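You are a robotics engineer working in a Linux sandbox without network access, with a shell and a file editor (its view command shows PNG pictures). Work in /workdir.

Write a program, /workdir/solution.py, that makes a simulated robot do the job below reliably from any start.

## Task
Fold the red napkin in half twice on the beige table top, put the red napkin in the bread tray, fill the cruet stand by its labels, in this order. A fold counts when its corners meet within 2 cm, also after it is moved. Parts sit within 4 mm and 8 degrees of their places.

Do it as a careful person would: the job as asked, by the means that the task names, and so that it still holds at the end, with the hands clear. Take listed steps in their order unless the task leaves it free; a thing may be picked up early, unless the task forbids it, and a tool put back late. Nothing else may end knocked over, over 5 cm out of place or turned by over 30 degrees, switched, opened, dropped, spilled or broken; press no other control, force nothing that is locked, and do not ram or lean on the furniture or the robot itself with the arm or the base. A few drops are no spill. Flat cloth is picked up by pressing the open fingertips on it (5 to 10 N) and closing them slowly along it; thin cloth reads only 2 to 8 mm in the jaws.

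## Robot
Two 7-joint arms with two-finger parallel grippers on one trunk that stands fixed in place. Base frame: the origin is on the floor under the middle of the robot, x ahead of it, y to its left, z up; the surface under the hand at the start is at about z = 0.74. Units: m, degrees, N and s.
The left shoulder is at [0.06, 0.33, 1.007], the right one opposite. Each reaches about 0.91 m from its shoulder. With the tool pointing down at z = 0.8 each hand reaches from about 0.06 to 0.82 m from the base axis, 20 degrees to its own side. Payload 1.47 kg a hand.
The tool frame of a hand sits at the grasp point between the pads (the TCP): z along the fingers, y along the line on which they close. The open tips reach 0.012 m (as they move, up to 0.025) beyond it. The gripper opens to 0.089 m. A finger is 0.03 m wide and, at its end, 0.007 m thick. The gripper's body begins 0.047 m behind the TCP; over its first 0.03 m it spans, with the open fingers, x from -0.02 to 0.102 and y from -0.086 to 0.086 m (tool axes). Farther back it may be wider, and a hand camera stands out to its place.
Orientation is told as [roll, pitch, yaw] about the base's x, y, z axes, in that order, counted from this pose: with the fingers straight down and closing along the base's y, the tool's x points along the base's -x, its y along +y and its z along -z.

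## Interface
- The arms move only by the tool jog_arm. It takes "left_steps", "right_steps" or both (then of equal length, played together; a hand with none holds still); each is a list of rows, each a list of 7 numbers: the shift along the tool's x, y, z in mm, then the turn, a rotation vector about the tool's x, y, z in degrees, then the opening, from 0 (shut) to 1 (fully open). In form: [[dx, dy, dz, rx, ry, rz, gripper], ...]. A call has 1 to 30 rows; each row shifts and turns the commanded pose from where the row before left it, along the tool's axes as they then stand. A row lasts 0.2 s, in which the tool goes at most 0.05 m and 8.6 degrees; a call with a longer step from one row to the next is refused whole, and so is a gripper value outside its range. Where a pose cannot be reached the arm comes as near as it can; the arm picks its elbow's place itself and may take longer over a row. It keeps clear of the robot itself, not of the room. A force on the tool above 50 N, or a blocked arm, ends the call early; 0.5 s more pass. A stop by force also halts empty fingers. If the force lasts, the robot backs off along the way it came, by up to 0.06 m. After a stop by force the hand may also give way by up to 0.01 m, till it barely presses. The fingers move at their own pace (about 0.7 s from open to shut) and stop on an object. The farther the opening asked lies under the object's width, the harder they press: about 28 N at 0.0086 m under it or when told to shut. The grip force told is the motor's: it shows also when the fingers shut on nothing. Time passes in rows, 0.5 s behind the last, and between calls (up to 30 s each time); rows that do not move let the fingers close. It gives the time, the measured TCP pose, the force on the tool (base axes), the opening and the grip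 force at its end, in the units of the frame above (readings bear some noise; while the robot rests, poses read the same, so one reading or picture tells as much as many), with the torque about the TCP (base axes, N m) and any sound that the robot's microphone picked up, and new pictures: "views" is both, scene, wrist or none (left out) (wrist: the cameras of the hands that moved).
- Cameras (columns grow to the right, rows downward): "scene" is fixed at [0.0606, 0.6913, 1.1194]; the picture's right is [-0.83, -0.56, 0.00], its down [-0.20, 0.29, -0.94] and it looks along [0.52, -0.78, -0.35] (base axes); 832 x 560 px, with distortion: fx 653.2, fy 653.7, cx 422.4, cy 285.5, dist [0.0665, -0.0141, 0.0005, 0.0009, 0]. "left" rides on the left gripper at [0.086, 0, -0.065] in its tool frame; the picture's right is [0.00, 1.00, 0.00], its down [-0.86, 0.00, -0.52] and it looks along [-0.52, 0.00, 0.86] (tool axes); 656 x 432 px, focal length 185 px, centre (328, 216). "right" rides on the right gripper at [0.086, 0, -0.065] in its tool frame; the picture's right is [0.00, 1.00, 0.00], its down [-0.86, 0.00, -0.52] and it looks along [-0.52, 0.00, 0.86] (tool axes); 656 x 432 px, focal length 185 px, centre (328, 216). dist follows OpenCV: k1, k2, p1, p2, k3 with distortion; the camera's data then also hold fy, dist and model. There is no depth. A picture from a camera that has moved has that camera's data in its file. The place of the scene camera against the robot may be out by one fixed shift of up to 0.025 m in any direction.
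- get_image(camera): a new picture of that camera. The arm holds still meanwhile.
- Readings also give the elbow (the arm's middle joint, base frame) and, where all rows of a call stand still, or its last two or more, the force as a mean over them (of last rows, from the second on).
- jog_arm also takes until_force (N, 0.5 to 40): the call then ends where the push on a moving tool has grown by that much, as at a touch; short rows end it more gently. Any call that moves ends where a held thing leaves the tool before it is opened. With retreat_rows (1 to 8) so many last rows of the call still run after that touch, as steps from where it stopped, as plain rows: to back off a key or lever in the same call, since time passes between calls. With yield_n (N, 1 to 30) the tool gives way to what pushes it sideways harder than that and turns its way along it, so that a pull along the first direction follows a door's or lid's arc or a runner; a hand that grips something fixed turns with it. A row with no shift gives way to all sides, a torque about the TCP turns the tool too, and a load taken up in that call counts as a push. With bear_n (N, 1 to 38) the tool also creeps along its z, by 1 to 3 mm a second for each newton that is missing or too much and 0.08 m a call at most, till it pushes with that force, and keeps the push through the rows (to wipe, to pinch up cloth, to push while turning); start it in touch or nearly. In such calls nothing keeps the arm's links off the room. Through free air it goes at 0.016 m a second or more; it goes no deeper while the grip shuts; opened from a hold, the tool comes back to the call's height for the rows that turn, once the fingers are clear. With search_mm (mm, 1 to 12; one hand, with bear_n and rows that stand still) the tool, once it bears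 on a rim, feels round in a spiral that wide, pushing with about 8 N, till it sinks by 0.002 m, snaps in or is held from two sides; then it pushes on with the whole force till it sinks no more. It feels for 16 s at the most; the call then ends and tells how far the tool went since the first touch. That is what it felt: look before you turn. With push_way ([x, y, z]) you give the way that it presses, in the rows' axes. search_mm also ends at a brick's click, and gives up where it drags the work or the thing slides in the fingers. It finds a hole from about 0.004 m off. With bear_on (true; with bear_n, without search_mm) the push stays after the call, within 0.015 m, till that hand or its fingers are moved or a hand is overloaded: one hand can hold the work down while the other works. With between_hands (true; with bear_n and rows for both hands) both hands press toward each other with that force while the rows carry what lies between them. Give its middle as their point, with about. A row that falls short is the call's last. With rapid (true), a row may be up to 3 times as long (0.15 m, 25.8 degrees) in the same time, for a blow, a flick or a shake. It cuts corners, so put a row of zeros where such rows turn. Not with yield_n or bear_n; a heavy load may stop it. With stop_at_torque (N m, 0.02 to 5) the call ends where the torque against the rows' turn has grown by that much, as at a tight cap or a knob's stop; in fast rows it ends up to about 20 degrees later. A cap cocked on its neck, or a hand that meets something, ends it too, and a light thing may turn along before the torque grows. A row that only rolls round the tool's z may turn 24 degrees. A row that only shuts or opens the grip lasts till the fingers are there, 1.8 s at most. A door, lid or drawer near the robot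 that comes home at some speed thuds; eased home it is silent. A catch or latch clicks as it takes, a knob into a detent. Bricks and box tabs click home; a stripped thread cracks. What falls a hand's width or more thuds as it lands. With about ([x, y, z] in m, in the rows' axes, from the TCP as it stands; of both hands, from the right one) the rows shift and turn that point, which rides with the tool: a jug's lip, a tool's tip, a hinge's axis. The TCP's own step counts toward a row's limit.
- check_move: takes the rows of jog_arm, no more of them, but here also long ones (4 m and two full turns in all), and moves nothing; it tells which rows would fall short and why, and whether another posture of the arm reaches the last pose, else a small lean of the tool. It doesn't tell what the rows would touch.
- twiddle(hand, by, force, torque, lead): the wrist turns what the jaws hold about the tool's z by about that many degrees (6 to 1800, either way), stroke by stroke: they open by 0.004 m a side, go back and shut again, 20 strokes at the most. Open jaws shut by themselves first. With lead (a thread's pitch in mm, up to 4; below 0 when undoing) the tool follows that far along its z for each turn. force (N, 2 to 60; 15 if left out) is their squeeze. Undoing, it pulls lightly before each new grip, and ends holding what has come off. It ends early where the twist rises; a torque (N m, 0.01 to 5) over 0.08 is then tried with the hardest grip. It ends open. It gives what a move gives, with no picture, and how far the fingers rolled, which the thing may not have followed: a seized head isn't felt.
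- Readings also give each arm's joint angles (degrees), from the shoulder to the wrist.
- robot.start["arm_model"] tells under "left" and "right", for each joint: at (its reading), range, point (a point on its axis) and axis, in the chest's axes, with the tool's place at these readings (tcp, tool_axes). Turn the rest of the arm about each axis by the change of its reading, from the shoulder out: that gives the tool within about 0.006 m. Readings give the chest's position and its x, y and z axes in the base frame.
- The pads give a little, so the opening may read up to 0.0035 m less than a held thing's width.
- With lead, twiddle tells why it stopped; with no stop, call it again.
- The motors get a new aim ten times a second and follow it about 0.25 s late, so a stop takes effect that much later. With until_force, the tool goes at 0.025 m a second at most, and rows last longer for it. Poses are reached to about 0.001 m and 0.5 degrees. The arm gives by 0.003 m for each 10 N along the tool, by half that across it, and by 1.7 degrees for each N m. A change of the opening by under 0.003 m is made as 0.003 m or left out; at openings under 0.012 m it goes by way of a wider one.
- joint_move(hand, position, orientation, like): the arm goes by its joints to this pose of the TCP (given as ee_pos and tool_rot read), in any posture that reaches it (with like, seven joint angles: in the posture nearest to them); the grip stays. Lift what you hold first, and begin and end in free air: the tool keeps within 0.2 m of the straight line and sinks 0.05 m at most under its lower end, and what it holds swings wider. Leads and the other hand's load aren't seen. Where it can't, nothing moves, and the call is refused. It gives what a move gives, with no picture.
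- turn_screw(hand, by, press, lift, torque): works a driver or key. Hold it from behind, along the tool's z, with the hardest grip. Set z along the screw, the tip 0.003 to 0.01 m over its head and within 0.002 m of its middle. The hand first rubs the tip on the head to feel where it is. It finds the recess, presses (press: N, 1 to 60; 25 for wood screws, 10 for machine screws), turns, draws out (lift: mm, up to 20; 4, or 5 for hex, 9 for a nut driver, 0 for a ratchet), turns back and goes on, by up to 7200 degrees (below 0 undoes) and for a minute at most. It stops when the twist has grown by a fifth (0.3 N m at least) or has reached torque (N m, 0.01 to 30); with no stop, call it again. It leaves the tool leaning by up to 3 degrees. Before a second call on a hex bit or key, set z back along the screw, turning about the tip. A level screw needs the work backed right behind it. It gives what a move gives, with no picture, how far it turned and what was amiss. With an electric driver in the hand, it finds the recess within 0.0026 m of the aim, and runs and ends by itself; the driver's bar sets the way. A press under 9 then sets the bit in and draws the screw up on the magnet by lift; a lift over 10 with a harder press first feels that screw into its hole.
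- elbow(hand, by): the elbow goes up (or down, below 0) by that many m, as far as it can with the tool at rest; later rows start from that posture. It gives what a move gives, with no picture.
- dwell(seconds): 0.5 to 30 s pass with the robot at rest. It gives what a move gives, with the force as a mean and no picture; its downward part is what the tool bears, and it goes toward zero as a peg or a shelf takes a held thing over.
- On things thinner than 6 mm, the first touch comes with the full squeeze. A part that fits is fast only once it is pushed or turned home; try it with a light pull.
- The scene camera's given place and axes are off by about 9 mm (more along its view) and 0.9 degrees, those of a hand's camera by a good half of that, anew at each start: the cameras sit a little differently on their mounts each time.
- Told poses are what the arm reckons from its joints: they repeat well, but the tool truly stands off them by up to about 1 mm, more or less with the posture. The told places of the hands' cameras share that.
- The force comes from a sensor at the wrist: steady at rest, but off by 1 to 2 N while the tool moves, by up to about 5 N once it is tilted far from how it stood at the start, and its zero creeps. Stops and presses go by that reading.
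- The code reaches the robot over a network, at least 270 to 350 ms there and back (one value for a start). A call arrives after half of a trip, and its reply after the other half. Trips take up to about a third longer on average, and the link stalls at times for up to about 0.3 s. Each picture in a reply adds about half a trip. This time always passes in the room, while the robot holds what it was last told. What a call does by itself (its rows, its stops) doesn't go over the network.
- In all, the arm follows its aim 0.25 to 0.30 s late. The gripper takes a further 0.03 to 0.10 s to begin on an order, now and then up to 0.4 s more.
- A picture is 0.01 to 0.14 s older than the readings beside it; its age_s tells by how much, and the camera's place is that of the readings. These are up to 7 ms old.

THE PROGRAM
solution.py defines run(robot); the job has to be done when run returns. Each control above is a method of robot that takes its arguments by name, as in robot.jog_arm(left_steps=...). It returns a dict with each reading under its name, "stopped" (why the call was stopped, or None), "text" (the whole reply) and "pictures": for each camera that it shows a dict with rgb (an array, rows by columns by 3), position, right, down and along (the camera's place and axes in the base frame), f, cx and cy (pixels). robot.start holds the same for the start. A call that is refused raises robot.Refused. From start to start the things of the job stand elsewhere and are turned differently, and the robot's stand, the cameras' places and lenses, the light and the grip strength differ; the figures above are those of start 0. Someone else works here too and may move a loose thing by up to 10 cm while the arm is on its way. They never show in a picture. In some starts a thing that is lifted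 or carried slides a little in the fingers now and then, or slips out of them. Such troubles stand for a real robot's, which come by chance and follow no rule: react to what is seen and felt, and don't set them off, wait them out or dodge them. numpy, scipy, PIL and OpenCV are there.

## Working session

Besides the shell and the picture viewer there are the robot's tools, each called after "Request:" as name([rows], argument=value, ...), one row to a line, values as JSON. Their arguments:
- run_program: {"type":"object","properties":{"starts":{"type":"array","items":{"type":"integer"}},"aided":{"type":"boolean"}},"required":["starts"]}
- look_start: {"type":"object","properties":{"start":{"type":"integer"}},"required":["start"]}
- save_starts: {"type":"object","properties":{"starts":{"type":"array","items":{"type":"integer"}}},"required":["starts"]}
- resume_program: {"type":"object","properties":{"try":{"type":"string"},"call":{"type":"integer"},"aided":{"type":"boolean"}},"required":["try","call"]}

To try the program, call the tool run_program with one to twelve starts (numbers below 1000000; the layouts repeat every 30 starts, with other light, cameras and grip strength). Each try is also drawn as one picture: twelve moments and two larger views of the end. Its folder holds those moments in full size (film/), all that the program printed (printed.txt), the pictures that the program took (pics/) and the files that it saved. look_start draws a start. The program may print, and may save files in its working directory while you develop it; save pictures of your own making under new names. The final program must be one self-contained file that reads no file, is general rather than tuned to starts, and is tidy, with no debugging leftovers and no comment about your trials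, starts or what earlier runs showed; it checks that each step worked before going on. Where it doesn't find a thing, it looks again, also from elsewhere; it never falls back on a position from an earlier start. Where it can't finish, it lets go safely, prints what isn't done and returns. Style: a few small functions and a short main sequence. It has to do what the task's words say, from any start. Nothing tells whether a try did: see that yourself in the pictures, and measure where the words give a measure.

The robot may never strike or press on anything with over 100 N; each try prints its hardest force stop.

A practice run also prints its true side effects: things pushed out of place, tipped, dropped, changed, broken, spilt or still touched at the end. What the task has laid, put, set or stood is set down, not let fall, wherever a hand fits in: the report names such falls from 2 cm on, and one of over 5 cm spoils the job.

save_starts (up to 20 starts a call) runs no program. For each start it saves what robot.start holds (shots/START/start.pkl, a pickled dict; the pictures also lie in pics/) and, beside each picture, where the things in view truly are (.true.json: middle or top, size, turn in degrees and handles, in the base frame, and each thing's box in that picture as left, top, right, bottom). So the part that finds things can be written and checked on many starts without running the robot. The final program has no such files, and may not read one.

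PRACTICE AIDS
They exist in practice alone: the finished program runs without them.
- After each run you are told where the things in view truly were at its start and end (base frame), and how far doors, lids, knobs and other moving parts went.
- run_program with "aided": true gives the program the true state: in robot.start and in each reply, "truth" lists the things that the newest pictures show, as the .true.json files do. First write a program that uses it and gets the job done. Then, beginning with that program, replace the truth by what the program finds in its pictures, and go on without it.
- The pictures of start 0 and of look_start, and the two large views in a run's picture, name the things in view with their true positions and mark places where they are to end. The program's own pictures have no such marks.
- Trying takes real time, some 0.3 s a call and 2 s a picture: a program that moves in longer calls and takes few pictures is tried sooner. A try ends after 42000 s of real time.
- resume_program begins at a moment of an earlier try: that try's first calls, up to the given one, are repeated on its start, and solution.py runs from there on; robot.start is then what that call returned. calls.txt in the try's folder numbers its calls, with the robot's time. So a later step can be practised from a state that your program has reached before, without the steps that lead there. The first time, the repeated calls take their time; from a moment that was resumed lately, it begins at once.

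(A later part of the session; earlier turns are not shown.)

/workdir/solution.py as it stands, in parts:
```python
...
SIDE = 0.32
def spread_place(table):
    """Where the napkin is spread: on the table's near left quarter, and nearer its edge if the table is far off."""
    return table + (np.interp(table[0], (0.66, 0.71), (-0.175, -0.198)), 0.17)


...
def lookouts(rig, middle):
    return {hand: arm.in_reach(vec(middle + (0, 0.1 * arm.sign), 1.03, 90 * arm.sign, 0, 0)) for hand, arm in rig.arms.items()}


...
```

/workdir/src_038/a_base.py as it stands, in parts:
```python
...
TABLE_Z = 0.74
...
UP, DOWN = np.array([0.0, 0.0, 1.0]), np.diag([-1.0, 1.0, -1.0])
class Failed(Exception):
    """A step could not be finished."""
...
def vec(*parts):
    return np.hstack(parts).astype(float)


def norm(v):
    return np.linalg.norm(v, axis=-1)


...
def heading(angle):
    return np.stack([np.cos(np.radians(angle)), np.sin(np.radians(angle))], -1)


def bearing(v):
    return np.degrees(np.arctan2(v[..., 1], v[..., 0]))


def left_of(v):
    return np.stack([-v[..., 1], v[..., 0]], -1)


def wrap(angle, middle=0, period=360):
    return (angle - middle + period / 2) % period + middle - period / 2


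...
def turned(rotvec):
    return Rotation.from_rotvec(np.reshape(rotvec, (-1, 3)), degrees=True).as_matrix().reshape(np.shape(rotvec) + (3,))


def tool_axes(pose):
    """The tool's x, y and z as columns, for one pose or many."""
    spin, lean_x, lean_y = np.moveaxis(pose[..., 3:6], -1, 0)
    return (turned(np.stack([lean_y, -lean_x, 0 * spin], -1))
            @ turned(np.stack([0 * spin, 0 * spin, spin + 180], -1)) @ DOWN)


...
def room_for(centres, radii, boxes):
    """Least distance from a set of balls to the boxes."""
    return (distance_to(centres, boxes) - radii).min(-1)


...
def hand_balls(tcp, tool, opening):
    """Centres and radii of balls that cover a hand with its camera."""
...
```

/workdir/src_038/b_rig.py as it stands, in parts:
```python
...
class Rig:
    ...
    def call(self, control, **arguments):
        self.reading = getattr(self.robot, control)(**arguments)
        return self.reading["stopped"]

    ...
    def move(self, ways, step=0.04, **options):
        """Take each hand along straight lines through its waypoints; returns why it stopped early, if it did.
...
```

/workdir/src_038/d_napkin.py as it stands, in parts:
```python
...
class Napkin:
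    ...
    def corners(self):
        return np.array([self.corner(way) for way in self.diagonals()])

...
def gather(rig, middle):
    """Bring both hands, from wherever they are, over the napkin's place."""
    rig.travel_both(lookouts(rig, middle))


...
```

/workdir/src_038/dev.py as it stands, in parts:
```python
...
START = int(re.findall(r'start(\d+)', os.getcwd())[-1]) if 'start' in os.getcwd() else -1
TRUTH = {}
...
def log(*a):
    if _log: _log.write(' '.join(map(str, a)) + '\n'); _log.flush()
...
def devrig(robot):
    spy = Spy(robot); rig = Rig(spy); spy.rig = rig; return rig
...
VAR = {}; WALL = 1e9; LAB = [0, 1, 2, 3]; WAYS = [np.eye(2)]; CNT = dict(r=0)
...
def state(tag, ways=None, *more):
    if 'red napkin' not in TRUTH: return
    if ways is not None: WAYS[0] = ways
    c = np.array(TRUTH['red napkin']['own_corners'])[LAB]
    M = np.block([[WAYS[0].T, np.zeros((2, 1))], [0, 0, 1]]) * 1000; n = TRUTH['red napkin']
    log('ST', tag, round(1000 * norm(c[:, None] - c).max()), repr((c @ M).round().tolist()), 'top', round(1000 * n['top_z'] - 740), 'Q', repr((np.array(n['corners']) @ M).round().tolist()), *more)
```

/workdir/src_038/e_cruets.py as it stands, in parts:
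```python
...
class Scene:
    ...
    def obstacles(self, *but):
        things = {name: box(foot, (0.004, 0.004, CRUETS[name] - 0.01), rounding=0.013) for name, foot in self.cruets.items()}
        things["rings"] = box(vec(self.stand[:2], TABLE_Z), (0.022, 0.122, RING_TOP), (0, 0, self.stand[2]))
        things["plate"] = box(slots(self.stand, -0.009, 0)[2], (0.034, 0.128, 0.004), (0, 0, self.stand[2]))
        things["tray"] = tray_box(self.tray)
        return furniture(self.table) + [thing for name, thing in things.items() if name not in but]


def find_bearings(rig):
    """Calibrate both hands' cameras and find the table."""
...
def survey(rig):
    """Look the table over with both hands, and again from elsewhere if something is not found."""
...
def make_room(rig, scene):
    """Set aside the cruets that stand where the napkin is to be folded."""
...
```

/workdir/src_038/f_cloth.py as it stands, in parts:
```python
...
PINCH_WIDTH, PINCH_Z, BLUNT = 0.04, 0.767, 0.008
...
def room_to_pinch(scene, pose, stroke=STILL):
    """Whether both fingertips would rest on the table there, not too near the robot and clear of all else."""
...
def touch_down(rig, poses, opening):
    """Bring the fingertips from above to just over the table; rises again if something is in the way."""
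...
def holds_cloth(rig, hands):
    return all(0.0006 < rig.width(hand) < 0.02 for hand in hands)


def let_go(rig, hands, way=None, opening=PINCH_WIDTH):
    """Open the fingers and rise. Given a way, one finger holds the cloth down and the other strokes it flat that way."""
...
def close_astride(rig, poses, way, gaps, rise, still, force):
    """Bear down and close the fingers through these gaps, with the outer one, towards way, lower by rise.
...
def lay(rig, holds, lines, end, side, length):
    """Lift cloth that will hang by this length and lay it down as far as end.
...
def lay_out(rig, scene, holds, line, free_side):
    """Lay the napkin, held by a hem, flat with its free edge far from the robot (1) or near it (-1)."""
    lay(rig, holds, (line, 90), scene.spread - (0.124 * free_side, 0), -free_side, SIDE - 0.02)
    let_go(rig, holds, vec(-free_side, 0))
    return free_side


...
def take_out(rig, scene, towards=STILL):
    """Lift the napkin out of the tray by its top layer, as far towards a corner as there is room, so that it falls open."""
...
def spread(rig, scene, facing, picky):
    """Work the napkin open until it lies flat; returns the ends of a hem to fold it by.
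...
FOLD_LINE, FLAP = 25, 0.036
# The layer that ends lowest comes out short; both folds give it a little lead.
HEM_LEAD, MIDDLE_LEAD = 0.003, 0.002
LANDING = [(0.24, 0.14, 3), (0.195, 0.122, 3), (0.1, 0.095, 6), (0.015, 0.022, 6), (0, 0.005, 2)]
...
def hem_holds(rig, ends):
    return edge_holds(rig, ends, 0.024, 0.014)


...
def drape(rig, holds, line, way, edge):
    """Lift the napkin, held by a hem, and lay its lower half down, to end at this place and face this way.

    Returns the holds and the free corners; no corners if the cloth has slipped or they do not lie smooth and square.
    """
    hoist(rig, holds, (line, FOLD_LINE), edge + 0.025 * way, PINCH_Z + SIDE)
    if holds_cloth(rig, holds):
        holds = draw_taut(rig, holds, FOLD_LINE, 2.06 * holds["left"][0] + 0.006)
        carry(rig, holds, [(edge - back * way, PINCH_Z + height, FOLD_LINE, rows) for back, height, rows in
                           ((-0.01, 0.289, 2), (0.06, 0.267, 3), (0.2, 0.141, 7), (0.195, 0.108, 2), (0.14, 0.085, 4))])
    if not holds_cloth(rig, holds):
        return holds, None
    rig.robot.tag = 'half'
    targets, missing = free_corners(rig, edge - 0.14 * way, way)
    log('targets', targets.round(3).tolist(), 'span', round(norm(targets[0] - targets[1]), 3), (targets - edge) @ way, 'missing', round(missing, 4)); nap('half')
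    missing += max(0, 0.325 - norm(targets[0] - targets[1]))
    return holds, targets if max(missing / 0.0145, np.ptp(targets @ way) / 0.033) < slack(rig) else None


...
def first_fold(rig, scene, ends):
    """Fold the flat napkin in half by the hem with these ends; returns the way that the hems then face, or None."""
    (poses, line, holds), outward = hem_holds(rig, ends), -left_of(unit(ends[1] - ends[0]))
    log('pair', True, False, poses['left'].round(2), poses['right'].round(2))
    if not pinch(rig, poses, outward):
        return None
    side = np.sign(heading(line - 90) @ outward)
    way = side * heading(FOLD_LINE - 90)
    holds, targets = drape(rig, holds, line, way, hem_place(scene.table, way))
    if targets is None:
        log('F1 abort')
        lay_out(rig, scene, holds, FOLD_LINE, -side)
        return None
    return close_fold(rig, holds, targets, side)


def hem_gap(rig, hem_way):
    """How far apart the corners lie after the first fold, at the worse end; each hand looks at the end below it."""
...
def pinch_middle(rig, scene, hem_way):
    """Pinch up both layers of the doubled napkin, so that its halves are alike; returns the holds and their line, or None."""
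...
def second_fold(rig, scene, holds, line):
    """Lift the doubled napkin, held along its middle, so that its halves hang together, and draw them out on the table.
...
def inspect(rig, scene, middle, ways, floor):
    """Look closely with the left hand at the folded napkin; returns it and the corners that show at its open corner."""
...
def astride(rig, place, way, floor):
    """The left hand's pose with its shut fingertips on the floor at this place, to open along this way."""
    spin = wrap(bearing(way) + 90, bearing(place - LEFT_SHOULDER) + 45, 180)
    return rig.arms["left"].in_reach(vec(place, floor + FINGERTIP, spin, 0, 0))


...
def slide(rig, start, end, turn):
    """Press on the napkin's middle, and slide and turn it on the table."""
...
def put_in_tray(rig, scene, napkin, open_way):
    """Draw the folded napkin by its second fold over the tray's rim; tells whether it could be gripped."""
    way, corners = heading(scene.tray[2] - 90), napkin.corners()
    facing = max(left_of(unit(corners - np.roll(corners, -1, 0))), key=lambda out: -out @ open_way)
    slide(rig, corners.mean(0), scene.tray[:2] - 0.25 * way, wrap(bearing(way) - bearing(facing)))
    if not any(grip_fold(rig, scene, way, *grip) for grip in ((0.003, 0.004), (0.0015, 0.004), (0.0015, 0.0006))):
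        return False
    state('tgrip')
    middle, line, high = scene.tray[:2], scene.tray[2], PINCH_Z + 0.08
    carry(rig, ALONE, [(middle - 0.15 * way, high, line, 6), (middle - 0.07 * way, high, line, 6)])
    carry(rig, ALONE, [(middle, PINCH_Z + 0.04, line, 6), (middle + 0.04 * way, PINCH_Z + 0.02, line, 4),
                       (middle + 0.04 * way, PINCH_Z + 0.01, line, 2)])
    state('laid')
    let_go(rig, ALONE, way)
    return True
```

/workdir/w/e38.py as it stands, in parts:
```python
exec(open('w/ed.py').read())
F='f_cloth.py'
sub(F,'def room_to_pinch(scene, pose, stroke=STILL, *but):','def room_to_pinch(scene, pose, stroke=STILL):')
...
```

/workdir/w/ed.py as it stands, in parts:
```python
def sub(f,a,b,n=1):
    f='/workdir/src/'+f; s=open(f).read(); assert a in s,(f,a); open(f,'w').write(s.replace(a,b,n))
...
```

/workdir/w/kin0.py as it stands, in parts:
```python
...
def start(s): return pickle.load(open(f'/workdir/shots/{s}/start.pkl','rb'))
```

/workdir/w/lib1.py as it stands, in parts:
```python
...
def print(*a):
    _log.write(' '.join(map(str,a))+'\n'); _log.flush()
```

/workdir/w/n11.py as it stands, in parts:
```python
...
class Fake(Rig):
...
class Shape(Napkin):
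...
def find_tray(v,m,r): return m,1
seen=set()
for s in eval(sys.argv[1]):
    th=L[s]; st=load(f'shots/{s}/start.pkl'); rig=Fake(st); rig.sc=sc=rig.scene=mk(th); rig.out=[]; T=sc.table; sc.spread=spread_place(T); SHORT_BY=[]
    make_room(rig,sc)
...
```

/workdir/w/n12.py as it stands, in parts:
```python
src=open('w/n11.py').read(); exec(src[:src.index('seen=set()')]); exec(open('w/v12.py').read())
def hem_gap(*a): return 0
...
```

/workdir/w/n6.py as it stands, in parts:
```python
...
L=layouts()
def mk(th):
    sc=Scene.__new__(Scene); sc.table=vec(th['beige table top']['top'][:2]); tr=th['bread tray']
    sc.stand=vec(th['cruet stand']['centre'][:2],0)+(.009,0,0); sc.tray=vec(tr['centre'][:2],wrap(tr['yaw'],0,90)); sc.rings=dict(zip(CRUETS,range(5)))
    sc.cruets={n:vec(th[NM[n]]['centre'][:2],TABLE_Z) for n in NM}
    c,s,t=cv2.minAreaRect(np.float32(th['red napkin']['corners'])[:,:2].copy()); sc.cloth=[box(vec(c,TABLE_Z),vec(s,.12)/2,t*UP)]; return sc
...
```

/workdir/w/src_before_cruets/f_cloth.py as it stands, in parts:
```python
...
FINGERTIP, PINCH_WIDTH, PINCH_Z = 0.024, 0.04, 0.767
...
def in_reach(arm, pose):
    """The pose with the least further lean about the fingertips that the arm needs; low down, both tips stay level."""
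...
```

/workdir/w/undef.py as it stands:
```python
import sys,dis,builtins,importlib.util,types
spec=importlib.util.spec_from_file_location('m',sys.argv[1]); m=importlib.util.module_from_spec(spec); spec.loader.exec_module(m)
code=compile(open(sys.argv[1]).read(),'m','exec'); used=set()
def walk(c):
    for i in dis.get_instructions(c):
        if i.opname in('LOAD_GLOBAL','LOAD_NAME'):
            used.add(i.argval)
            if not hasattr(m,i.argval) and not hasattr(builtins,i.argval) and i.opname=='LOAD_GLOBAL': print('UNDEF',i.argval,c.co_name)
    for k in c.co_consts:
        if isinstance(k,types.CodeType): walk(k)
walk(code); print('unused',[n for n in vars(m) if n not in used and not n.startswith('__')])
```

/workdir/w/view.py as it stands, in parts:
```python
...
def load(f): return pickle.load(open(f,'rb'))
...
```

```bash
cd /workdir; sed -n '111,200p' w/o.txt | grep -v wR | head -50; cat > w/t1.py <<'E'
import sys,glob,re,numpy as np
def cs(l): return np.array(eval(l[l.index('[['):l.index(']]')+2]))
for d in sorted(glob.glob(f'runs/{sys.argv[1]}_*')):
    out=[]; L=open(d+'/log.txt').read().split('\n')
    for i,l in enumerate(L):
        w=l.split()
        if not w: continue
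        if w[0]=='ROOM': out.append('room@%d'%float(w[2]))
        if w[0]=='ROUND': out.append('%d'%(100*float(w[5])))
        if w[0]=='targets': out.append('[%s/%d'%(l.split('span')[1].split()[0][2:],1000*float(w[-1])))
        if l.startswith('F1 abort'): out.append('X]')
        if l.startswith('ST f1'): c=cs(l); out.append('F1(%d,%d|%d,%d)'%(*(c[0]-c[1])[:2],*((c[3]-c[2])[:2]*[-1,1])))
        if w[0]=='HEMGAP': out.append('h'+w[2])
        if w[0]=='LOPSIDED': out.append('L(%s)'%','.join(w[1:]))
        if l.startswith('ST layA'): out.append('F2=%s'%w[2])
        if w[0]=='GAP': out.append('g%s/%s'%(w[1],L[i+1].split()[2] if L[i+1].startswith('ST') else '?'))
        if w[0]=='TABLE' and w[1]=='OK': out.append('OK@%d'%float(w[-1]))
        if w[0]=='DONE': out.append('**DONE %s@%d**'%(w[2],float(w[-1])))
        if w[0]=='SMOOTH': out.append('s')
        if 'STOP' in l and 'force' in l and '50' in l: out.append('!!')
        if l.startswith('HELD'): out.append('HELD')
        if l.startswith('pair F F'): out.append('fetch')
    print(d[-3:],' '.join(out))
E
python3 w/t1.py 038; grep -B3 -A3 "50 N\|above" runs/038_start846/log.txt | cut -c1-200 | head -20; tail -5 runs/038_start842/log.txt | cut -c1-200
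```

```text
    rehang z  11   5   0  21 s  -5 -53   0 -23
      layA    57 o   0   0   2 -33 | s -14 -57   0 -22 | before unroll 
864 hang z  18   4   0   9 s   0  -5 -13 -15
      wbase   27 o -17   0   0 -22 | s   0 -12 -20 -14 | before unroll -12   0  -4 -30
      wr22    22 o -13   0 -15 -14 | s   0 -15 -13 -18 | before unroll -13   0 -14 -17
      wdiag   25 o -12   0 -24 -13 | s   0 -15 -13 -24 | before unroll -10   0 -27 -16
      wfast   26 o -14   0 -25 -15 | s   0 -17 -13 -20 | before unroll -12   0 -27 -19
      wbob    26 o -11   0 -14 -12 | s   0 -20 -19 -25 | before unroll -12   0 -13 -14
      wgraze  26 o -14   0  -4 -13 | s   0 -19 -13 -24 | before unroll -14   0  -6 -13
    rehang z  18   0   7  10 s   0 -13  -3 -14
      layA    25 o -12   0  -7 -14 | s   0 -19 -11 -19 | before unroll 
865 hang z  33  31   0  24 s   0  -9  -4  -1
      wbase   32 o   1   0  23  -6 | s   0  -9 -16  -3 | before unroll   3   0  26  -8
      wr22    32 o   4   0  31   2 | s  -3 -10 -13   0 | before unroll   6   0  34   3
      wdiag   36 o   2   0  31  -3 | s   0 -11 -13  -1 | before unroll   5   0  31  -4
      wfast   37 o   6   0  36   4 | s  -1 -11 -10   0 | before unroll   7   0  37   4
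      wbob    37 o  -1   0  26 -10 | s   0  -9 -12  -1 | before unroll   4   0  23 -12
      wgraze  36 o   3   0  29  -6 | s   0 -12 -11  -1 | before unroll   5   0  28  -8
    rehang z  39   0   0  33 s  -9 -105 -184   0
      layA   193 o -57   0 -65 -57 | s  -3 -155 -192   0 | before unroll 
865 hang z   9   2   0   5 s  -1  -1  -1   0
      wbase   21 o  -2   0  -5 -16 | s  -9  -7  -7   0 | before unroll  -2   0  -8 -18
      wr22    18 o  -3   0  -2 -15 | s  -9  -7  -7   0 | before unroll  -3   0  -2 -15
      wdiag   25 o  -1   0  -2 -20 | s -10  -9  -9   0 | before unroll  -1   0  -2 -22
      wfast   18 o  -2   0  -2 -15 | s  -6  -5  -5   0 | before unroll  -2   0  -3 -16
    rehang z  10   0   1   9 s  -5  -3  -5   0
      layA    20 o  -4   0  -1 -19 | s -11  -6  -8   0 | before unroll 
867 hang z  15   0   3   4 s   0  -9 -11  -7
      wbase   15 o  -9   0  -2 -14 | s   0  -4 -13  -4 | before unroll  -8   0  -4 -15
      wr22    18 o -10   0  -2 -16 | s   0  -5 -10  -1 | before unroll  -8   0  -4 -18
      wdiag   15 o -11   0  -1 -13 | s   0  -6 -12  -4 | before unroll  -9   0  -4 -17
      wfast   19 o -11   0  -2 -17 | s   0  -6  -8  -1 | before unroll -10   0  -3 -18
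      wbob    25 o  -9   0 -13 -16 | s   0  -5 -24  -8 | before unroll  -8   0 -14 -17
      wgraze  24 o -10   0 -14 -17 | s   0  -3 -22  -5 | before unroll  -7   0 -15 -19
    rehang z  12   0  15   9 s  -2   0 -24  -5
      layA    31 o  -9   0 -13 -15 | s  -2   0 -28  -3 | before unroll 
wbase   11  -5   0   0 -17  24 sd   7   0   8   6  10 median  -3   0  -2 -15  21
wr22    10  -3   0   0 -16  23 sd   4   0  11   8  10 median  -2   0  -2 -15  19
wdiag   10  -2   0   0 -15  24 sd   6   0  13   7  10 median  -2   0   0 -14  20
wfast   10  -2   0   0 -15  25 sd   6   0  14   8  11 median  -1   0  -1 -15  20
wbob    8  -4   0   0 -12  28 sd   3   0  11   6  12 median  -3   0  -2 -11  25
wgraze  9  -2   0   0 -15  28 sd   5   0  11   9  12 median  -1   0  -3 -14  26
layA    9  -5   0  -4 -22  31 sd   4   0   4   9  12 median  -4   0  -6 -19  26
840 room@52 17 26 71 97 [329/4 F1(-1,-3|4,13) h4 h13 49 L(-5,4,-19) F2=24 g4/26 OK@364 g15/25 **DONE 25@405** 44 33 37 57 87 92 103 !! [326/10 F1(-13,8|0,0) h20 h8 49 55 41 66 94 101 [325/7 F1(-9,-4|3,-10) h16 h9 49 96 [322/11 F1(-6,5|0,-17) h13 h6 47 L(-5,8,-14) F2=31 g7/32 OK@1018 g17/23 g2/20 **DONE 20@1072**
841 room@75 21 45 43 42 40 29 31 43 56 81 96 97 s s 100 97 s 98 90 s 90 97 s 99 101 !! [318/9 X] 97 s 97 101 [324/8 F1(0,-19|1,2) h3 h3 50 L(0,-1,-20) F2=100 g20/99 g9/100 OK@998 g49/26 g46/38 32 44 45 91
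842 room@23 22 fetch 32 57 97 96 s 97 [319/5 F1(-3,0|0,6) h8 h8 50 L(9,-10,-14) F2=127 g126/127 30 28 51 59 97 102 [325/24 X] 97 96 90 s 94 79 83 88 s 88 88 87 90 s s 89 92
846 room@80 21 52 92 98 s 100 102 [327/19 X] 98 s 101 95 s 95 90 s s 90 86 s 94 94 s s 90 87 98 s !! s 98 93 94 s 94 91 93 s 92 86 s s 82 103 s 104 [329/15 X] 102 [329/13 F1(11,10|-6,-3) h6 h4 52 50 50 50 41 46 68 83 92 100 s s 98 [324/9 F1(-1,-4|-2,-1) h3 h8 51 L(8,-19,-20) 50 L(4,10,-14) F2=26 g25/25 g25/22 g22/21 26 53 100
851 room@55 21 51 100 [323/8 F1(-11,17|-4,-1) h23 h8 49 53 54 95 96 100 91 s 91 91 s 92 93 s 93 93 s s 96 89 s 91 103 [332/23 X] 103 s 105 [335/20 X] 101 s 104 105 102 [318/6 F1(2,-4|9,-9) h3 h14 52 L(-6,-4,-20) F2=49 g12/49 OK@945 g24/32 g22/31 g23/26 g16/19 **DONE 19@1043**
853 room@72 20 55 82 82 72 88 95 103 94 s 96 98 97 s 99 96 90 103 s 103 [307/17 X] 103 102 104 s 104 91 s 92 98 100 s 98 103 [313/14 X] 99 104 100 s 101 95 97 94 93 s 95 93 s 95 102 [323/6 F1(1,-4|0,-4) h4 h4 53 L(3,-4,-6) F2=104 g13/105 OK@1344 g27/25 27 32
855 !! room@53 20 45 92 90 s 90 94 s 94 91 s s s 92 100 [309/20 X] 100 s 101 [323/9 F1(7,-1|-9,6) h5 h4 49 48 L(12,6,-14) F2=140 g142/141 28 26 74 85 99 s s s 101 [322/9 F1(-8,4|2,-45) h17 h45 47 42 52 94 92 s 93 98 s 82 91 s s 92 93 101 s s 103 [31/11 X] 100 s 101 95 s 96 !! [333/8 F1(-7,-15|-1,-8) h25 h5 51 42
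856 room@51 23 46 69 97 100 s s 100 [324/5 F1(1,4|4,-7) h2 h10 51 L(-5,0,-19) F2=16 g15/15 OK@421 g17/19 g19/20 26 26 35 67 76 89 87 s s 89 85 s 89 96 s s 100 [319/7 F1(3,-3|8,-4) h17 h13 52 44 46 46 52 34 74 83 84 86
862 room@85 20 21 16 27 24 fetch 23 HELD 11 fetch 18 23 38 64 45 45 42 40 78 92 95 s 96 93 s s 94 87 s s 90 102 [321/9 F1(3,37|-1,-11) h3 h12 45 L(4,5,-8) F2=57 g39/56 g19/63 g28/72 g17/74 g21/75 24 30 78
864 room@100 19 48 101 [33/5 F1(0,5|3,-4) h5 h8 51 L(21,-16,-10) 51 L(18,-17,-8) 47 L(-9,8,-10) 48 42 41 59 88 102 [303/12 X] 97 s 100 101 s 101 102 s 102 [325/5 F1(-2,1|0,-7) h6 h4 51 49 L(4,-6,-20) F2=25 g25/24 25 32 32 72 73 83 92 100 [291/4 X] HELD 22 47 94
865 room@110 21 49 96 [317/10 X] 101 [32/9 X] 101 [322/9 F1(0,4|-9,-2) h6 h14 51 L(16,-1,-20) F2=193 g167/194 32 62 102 [297/15 X] HELD 15 46 40 69 74 102 [322/10 F1(1,-2|0,2) h4 h2 51 L(-1,2,-18) F2=20 g6/23 OK@898 g36/12 g26/10 g25/9 g28/6 g25/9 40 64 72 83
867 room@79 16 46 100 98 s 99 104 [332/10 F1(0,-7|0,4) h4 h4 52 L(7,-10,-6) F2=31 g8/32 OK@422 g17/20 g17/20 g15/19 **DONE 19@488** 31 31 44 32 48 37 42 32 67 69 99 95 s s 96 99 [309/29 X] 98 s s s 100 98 s s 101 101 s s 101 94 s 102 [32/7 F1(1,5|-16,-54) h10 h6 48 48 L(21,-25,-16) 50 48 89
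ROUND 17 call 215 area 0.985 [0.329 0.306 0.297 0.304] [0.003 0.012 0.002 0.017] t 567.9 wall 1863
  NAP  [[0.615, 0.294, 0.741], [0.339, 0.273, 0.763], [0.316, -0.035, 0.743], [0.633, -0.024, 0.747]] top 0.763 mm [278 310 317 319 418 445]
SMOOTH right 0.012 [ 0.6   0.01  0.77 46.83  0.    0.  ]
  #216 t574.5 STOP stopped in row 21 (right hand): the force on the tool passed its limit at 50 N (the readin
SMOOTH left 0.017 [ 0.37  0.24  0.77 43.1   0.    0.  ]
ROUND 18 call 225 area 0.981 [0.329 0.319 0.303 0.31 ] [0.003 0.012 0.002 0.011] t 593.1 wall 1901
  NAP  [[0.586, 0.331, 0.745], [0.303, 0.331, 0.751], [0.269, 0.01, 0.742], [0.586, 0.01, 0.747]] top 0.756 mm [283 317 321 323 428 451]
    napkin = Napkin([rig.look(hand)], place)
  File "solution.py", line 611, in __init__
    raise Failed("the napkin is not in sight")
<run_path>.Failed: the napkin is not in sight
```

```bash
cd /workdir; cat > w/x13.py <<'E'
CAP=2900
def slack(rig): return 1.8
def spread_mm(): c=np.array(TRUTH['red napkin']['own_corners']); return 1000*norm(c[:,None]-c).max()
def timecap(extra=0):
    if time.time()-_t0>CAP+extra: raise Failed('wall cap')
def push(rig,sc,kind,ways,i,depth,floor):
    c=np.array(TRUTH['red napkin']['own_corners'])[:,:2]; way=ways[i]; edge=(c@ways.T).max(0)@ways-.012*ways[1-i]
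    face=round(1000*(edge@way-depth)); L='left'
    if kind in('blade','broom'):
        pose=astride(rig,edge+.017*way,way,floor+.003)
        if kind=='broom': pose=rig.arms[L].in_reach(vec(edge+.021*way,floor+.005+FINGERTIP,pose[3],17*way))
        if room_for(*hand_balls(pose[:3],tool_axes(pose),.004),sc.obstacles('tray'))<.002: return log('NOROOM')
        if not touch_down(rig,{L:pose},.004): return log('NOTOUCH')
        rig.move({L:[dict(rows=4),dict(by=vec(-(depth+(.008 if kind=='blade' else .012))*way,0),rows=6),dict(rows=2)]},bear_n=4)
    else:
        inner=.042 if kind=='pin' else .04; pose=astride(rig,edge-inner*way,way,floor)
        if room_for(*hand_balls(pose[:3]+vec(.025*way,0),tool_axes(pose),.05),sc.obstacles('tray'))<.002: return log('NOROOM')
        close_astride(rig,{L:pose},way,np.linspace(inner+.008,inner-depth if kind=='pin' else .012,7 if kind=='pin' else 10),.003,-1,6)
        if kind=='grip': face=round(1000*(edge@way-.028))
    state('at',ways,kind,i,'face',face,'z',round(1000*(rig.pose(L)[2]-floor-FINGERTIP),1))
    if kind=='grip': rig.move({L:[dict(by=(0,0,.01)),dict(opening=.022,rows=2),dict(by=(0,0,.05),rows=3)]})
    else: rig.move({L:[dict(by=vec(.003*way,.008)),dict(by=(0,0,.05),rows=3)]})
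    state('up',ways,kind,i,'face',face)
def pat(rig,ways,floor):
    c=np.array(TRUTH['red napkin']['own_corners'])[:,:2]; pose=astride(rig,c.mean(0)-.018*ways.sum(0),ways[0],floor+.008)
    if touch_down(rig,{'left':pose},.004): rig.move({'left':dict(rows=6)},bear_n=8); rig.move({'left':dict(by=(0,0,.06),rows=3)})
    state('pat',ways)
def seen(rig,sc,middle,ways,floor,tag):
    CNT['s']=CNT.get('s',0)+1; napkin,corners=inspect(rig,sc,middle,ways,floor); gap=norm(corners[:,None]-corners).max()
    log('GAP',round(1000*gap),((corners-corners[-1])@ways.T*1000).round().tolist(),round(napkin.area,3),'call',rig.robot.calls); state(tag,ways)
    rig.move({'left':dict(z=.86)}); return napkin
KINDS=['blade','pin','broom','blade','pin','grip']
def trial(rig,sc,middle,ways,floor,k):
    for j in range(2):
        kind=KINDS[(k+j)%6]
        if j==0 and kind=='grip' and floor==TABLE_Z: kind='pin'
        for i in (0,1): push(rig,sc,kind,ways,i,.015,floor)
        napkin=seen(rig,sc,np.array(TRUTH['red napkin']['centre'][:2]),ways,floor,'seen')
    pat(rig,ways,floor); return seen(rig,sc,np.array(TRUTH['red napkin']['centre'][:2]),ways,floor,'seen')
def cycle(rig,sc,facing,picky):
    ends=spread(rig,sc,facing,picky); timecap(-500)
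    hem=first_fold(rig,sc,ends)
    if hem is None: return None,True
    log('F2 start t',rig.reading['time']); state('f1',np.array([heading(wrap(bearing(hem)+90,0,180)),hem]))
    hem_gap(rig,hem); c=np.array(TRUTH['red napkin']['own_corners'])[LAB]
    if max(norm(c[0]-c[1]),norm(c[2]-c[3]))>.04 or not (held:=pinch_middle(rig,sc,hem)): return hem,False
    middle,op=second_fold(rig,sc,*held); ways=np.array([op,left_of(op)*np.sign(left_of(op)@hem)])
    napkin=seen(rig,sc,middle,ways,TABLE_Z,'layA'); k=LANE+CNT.get('c',0); CNT['c']=CNT.get('c',0)+1
    if spread_mm()>65: gather(rig,sc.spread); return op,False
    napkin=trial(rig,sc,middle,ways,TABLE_Z,k); timecap()
    WAYS[0]=ways=ways@turned((sc.tray[2]+90-bearing(ways[0]))*UP)[:2,:2].T; VAR['aside']=-.014*ways[1]
    if not put_in_tray(rig,sc,napkin,op): gather(rig,sc.spread); return ways[0],False
    seen(rig,sc,sc.tray[:2],ways,TABLE_Z+.004,'tray'); log('TRAYPOS',(1000*ways@sc.tray[:2]).round())
    if spread_mm()<65: trial(rig,sc,sc.tray[:2],ways,TABLE_Z+.004,k+1)
    rig.call('dwell',seconds=5); state('later'); timecap(-1000)
    take_out(rig,sc,ways.sum(0)); return None,False
def run(robot):
    global WALL,LANE
    rig=devrig(robot); spy=rig.robot; WALL=CAP-600; LANE=(START-870)//30*5+START%30
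    try:
        spy.tag='cal'; find_bearings(rig)
        sc=make_room(rig,survey(rig)); log('ROOM t',rig.reading['time']); gather(rig,sc.spread); st=None,False
        for j in range(30): st=cycle(rig,sc,*st)
    except Exception: log(traceback.format_exc())
E
python3 - <<'E'
exec(open('/workdir/w/ed.py').read())
sub('f_cloth.py',"middle, line, high = scene.tray[:2], scene.tray[2], PINCH_Z + 0.08","middle, line, high = scene.tray[:2] + VAR['aside'], scene.tray[2], PINCH_Z + 0.08")
sub('f_cloth.py',"slide(rig, corners.mean(0), scene.tray[:2] - 0.25 * way,","slide(rig, corners.mean(0), scene.tray[:2] + VAR['aside'] - 0.25 * way,")
sub('f_cloth.py',"HEM_LEAD, MIDDLE_LEAD = 0.003, 0.002","HEM_LEAD, MIDDLE_LEAD = 0.004, 0.002")
E
python3 -c "
import pickle,glob
d=pickle.load(open(sorted(glob.glob('runs/038_start840/shot_*inspect*'))[-1],'rb')); print(d['truth']['red napkin']); print(d['truth']['bread tray']); print(d['truth'].get('set basket'))"
grep -n "targets\|pair True\|HELD\|SHORT\|STOP" runs/038_start842/log.txt | tail -8 | cut -c1-220; tail -22 runs/038_start842/log.txt | cut -c1-220 | head -12; grep -B12 -A2 HELD runs/038_start86[45]/log.txt | cut -c18-240 | grep -v NAP
```

```text
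{'name': 'red napkin', 'centre': [0.439, -0.256, 0.75], 'corners': [[0.351, -0.18, 0.754], [0.364, -0.334, 0.757], [0.518, -0.334, 0.746], [0.511, -0.17, 0.746]], 'top_z': 0.771, 'own_corners': [[0.511, -0.17, 0.746], [0.506, -0.175, 0.76], [0.498, -0.185, 0.748], [0.502, -0.17, 0.75]], 'lies_open': 0.23}
{'name': 'bread tray', 'centre': [0.433, -0.25, 0.757], 'size': [0.235, 0.235, 0.035], 'yaw': -89.0, 'tilt': 0, 'foot_top_z': [0.74, 0.775]}
{'name': 'set basket', 'top': [0.433, -0.25, 0.744], 'size': [0.227, 0.227], 'yaw': -89.0}
195:pair True False [ 0.57  0.34  0.77 83.66  0.    0.  ] [  0.54   0.08   0.77 -96.34   0.     0.  ]
202:pair True False [ 0.56  0.35  0.77 92.73  0.    0.  ] [  0.57   0.09   0.77 -87.27   0.     0.  ]
209:pair True False [0.58 0.09 0.77 5.19 0.   0.  ] [0.32 0.07 0.77 5.19 0.   0.  ]
220:pair True False [ 0.55  0.07  0.77 -1.56  0.    0.  ] [ 0.28  0.08  0.77 -1.56  0.    0.  ]
229:pair True False [ 0.55  0.09  0.77 -2.78  0.   -0.  ] [  0.26   0.11   0.77 177.22   0.     0.  ]
232:  #351 t934.0 STOP stopped in row 7 (right hand): the force on the tool changed by as much as was asked; the 
247:    holds, targets = drape(rig, holds, line, way, hem_place(scene.table, way))
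250:    targets, missing = free_corners(rig, edge - 0.14 * way, way)
    napkin, ways = fold_twice(rig, scene)
                   ~~~~~~~~~~^^^^^^^^^^^^
  File "solution.py", line 1662, in fold_twice
    facing = hem_way = first_fold(rig, scene, spread(rig, scene, facing, picky))
                       ~~~~~~~~~~^^^^^^^^^^^^^^^^^^^^^^^^^^^^^^^^^^^^^^^^^^^^^^^
  File "solution.py", line 1804, in first_fold
    timecap(-300); hem=_ff(rig,sc,ends)
                       ~~~^^^^^^^^^^^^^
  File "solution.py", line 1450, in first_fold
    holds, targets = drape(rig, holds, line, way, hem_place(scene.table, way))
                     ~~~~~^^^^^^^^^^^^^^^^^^^^^^^^^^^^^^^^^^^^^^^^^^^^^^^^^^^^
  File "solution.py", line 1424, in drape
/log.txt-ROUND 27 call 427 area 1.0 [0.322 0.315 0.293 0.327] [0.005 0.005 0.01  0.006] t 1036.1 wall 3822
/log.txt-pair True False [ 0.65 -0.01  0.77  1.3   0.    0.  ] [  0.36  -0.02   0.77 181.3    0.     0.  ]
/log.txt-#431 t1052.6 wall3849 pinched left [0.652 0.004 0.779 0.9   0.095 0.302] q [ 18.  55.  18.  67. -17.  60.  38.] F [-0.7, 0.0, -0.5] w 0.0024
/log.txt-#431 t1052.6 wall3849 pinched right [  0.359  -0.004   0.782 181.5    -0.397  -0.11 ] q [  48.   14.   -0.  134.    0.   32. -134.] F [-0.9, 0.6, -0.6] w 0.0024
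/log.txt-  #433 t1058.7 STOP stopped in row 7 (right hand): the force on the tool changed by as much as was asked; the 
/log.txt-  taut 0.2936 0.299 0.3084
/log.txt-LAB [3, 0, 1, 2]
/log.txt-targets [[0.695, 0.135], [0.438, -0.001]] span 0.291 [-0.004  0.011] missing 0.0049
/log.txt-F1 abort
/log.txt-SHORT [('left', array([ 0.428,  0.269,  0.969, 89.9  ,  0.1  , -0.   ]), array([ 0.634,  0.269,  0.769, 90.   ,  0.   ,  0.   ,  0.   ])), ('right', array([  0.41 ,  -0.028,   0.984, 269.7  ,  -0.102,  -0.399]), ar
/log.txt:HELD UP
/log.txt-#440 t1078.8 wall3953 laid left [ 0.489  0.181  0.778 89.9    0.1   -0.   ] q [ -4.  17.  22. 132. -12.  33. 118.] F [-0.6, 0.2, 1.3] w 0.0024
/log.txt-#440 t1078.8 wall3953 laid right [  0.41   -0.028   1.034 269.7    -0.002  -0.4  ] q [  -6.   96.  139.  101.  -85.  140. -175.] F [-0.6, 1.0, 0.2] w 0.0399

/log.txt-ROUND 8 call 219 area 1.025 [0.326 0.323 0.323 0.291] [0.011 0.006 0.006 0.005] t 532.2 wall 2272
/log.txt-pair True False [ 0.58  0.24  0.77 89.25  0.    0.  ] [ 0.57 -0.05  0.77 89.25  0.    0.  ]
/log.txt-#222 t544.5 wall2297 pinched left [ 0.562  0.244  0.781 89.1    0.2   -0.003] q [  9.  24.   1. 120.  -1.  37. 100.] F [0.5, -0.4, -0.2] w 0.002
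/log.txt-#222 t544.5 wall2297 pinched right [ 0.557 -0.051  0.781 89.4   -0.4    0.004] q [ -6.  41.  41. 102. -34.  50. -39.] F [-0.2, 0.3, -0.4] w 0.002
/log.txt-  #224 t551.2 STOP stopped in row 7 (right hand): the force on the tool changed by as much as was asked; the 
/log.txt-  taut 0.2949 0.3045 0.3097
/log.txt-LAB [1, 0, 3, 2]
/log.txt-targets [[0.621, 0.14], [0.353, 0.012]] span 0.297 [-0.001  0.002] missing 0.0159
/log.txt-F1 abort
/log.txt-  #228 t561.2 STOP stopped in row 13 (right hand): the arm was blocked; the commanded pose is now the measure
/log.txt:HELD UP
/log.txt-#230 t567.3 wall2402 laid left [ 0.416  0.18   0.78  85.     0.082 -0.208] q [ -8.   7.  30. 146.  -7.  28. 113.] F [0.5, -0.1, 1.4] w 0.002
/log.txt-#230 t567.3 wall2402 laid right [ 0.239 -0.022  1.115 85.199  0.424  0.265] q [-53.  39. 136. 114. -27.  95.   2.] F [-0.1, 0.1, -0.2] w 0.0405
```

```bash
cd /workdir; python3 - <<'E'
exec(open('/workdir/w/ed.py').read())
F='f_cloth.py'
sub(F,'''    if not holds_cloth(rig, holds):
        return holds, None
    rig.robot.tag = 'half'
    targets, missing = free_corners(rig, edge - 0.14 * way, way)
''','''    if not holds_cloth(rig, holds):
        return holds, None
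    rig.robot.tag = 'half'
    try:
        targets, missing = free_corners(rig, edge - 0.14 * way, way)
    except Failed:
        return holds, None
''')
sub(F,'''        lay_out(rig, scene, holds, FOLD_LINE, -side)
        return None
''','''        lay(rig, holds, (FOLD_LINE, line), scene.spread + 0.124 * outward, side, SIDE - 0.02)
        let_go(rig, holds, outward)
        return None
''')
E
cat > w/n13.py <<'E'
src=open('w/n11.py').read(); exec(src[:src.index('seen=set()')])
VAR=dict(aside=vec(0,0))
def free_corners(*a): raise Failed
for s in eval(sys.argv[1]):
    th=L[s]; st=load(f'shots/{s}/start.pkl'); rig=Fake(st); rig.sc=sc=rig.scene=mk(th); rig.out=[]; T=sc.table; sc.spread=spread_place(T); SHORT_BY=[]
    make_room(rig,sc); AFTER=sq=Shape(spread_place(T),.322,.322,0)
    for E in (3,1,0):
        rig.p=lookouts(rig,spread_place(T)); e=sq.corners()[[E,E-3]]
        if not all(room_to_pinch(sc,p) for p in hem_holds(rig,e)[0].values()): continue
        rig.bad=[]; first_fold(rig,sc,e); print(s,T,E,len(rig.bad),*(rig.bad[0] if rig.bad else ()))
E
timeout 400 python3 w/n13.py '[13,11,0,2,22]' | cut -c1-200; ./mk.sh x13; python3 w/undef.py solution.py
```

```text
13 [0.56 0.  ] 1 0
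11 [ 0.61 -0.05] 3 0
11 [ 0.61 -0.05] 1 0
11 [ 0.61 -0.05] 0 0
0 [ 0.66 -0.05] 3 0
0 [ 0.66 -0.05] 1 0
0 [ 0.66 -0.05] 0 0
2 [0.61 0.05] 1 0
2 [0.61 0.05] 0 0
22 [0.71 0.1 ] 3 0
22 [0.71 0.1 ] 1 0
1854 solution.py
UNDEF LANE cycle
unused ['run', 'ROUNDS', 'TRY']
```

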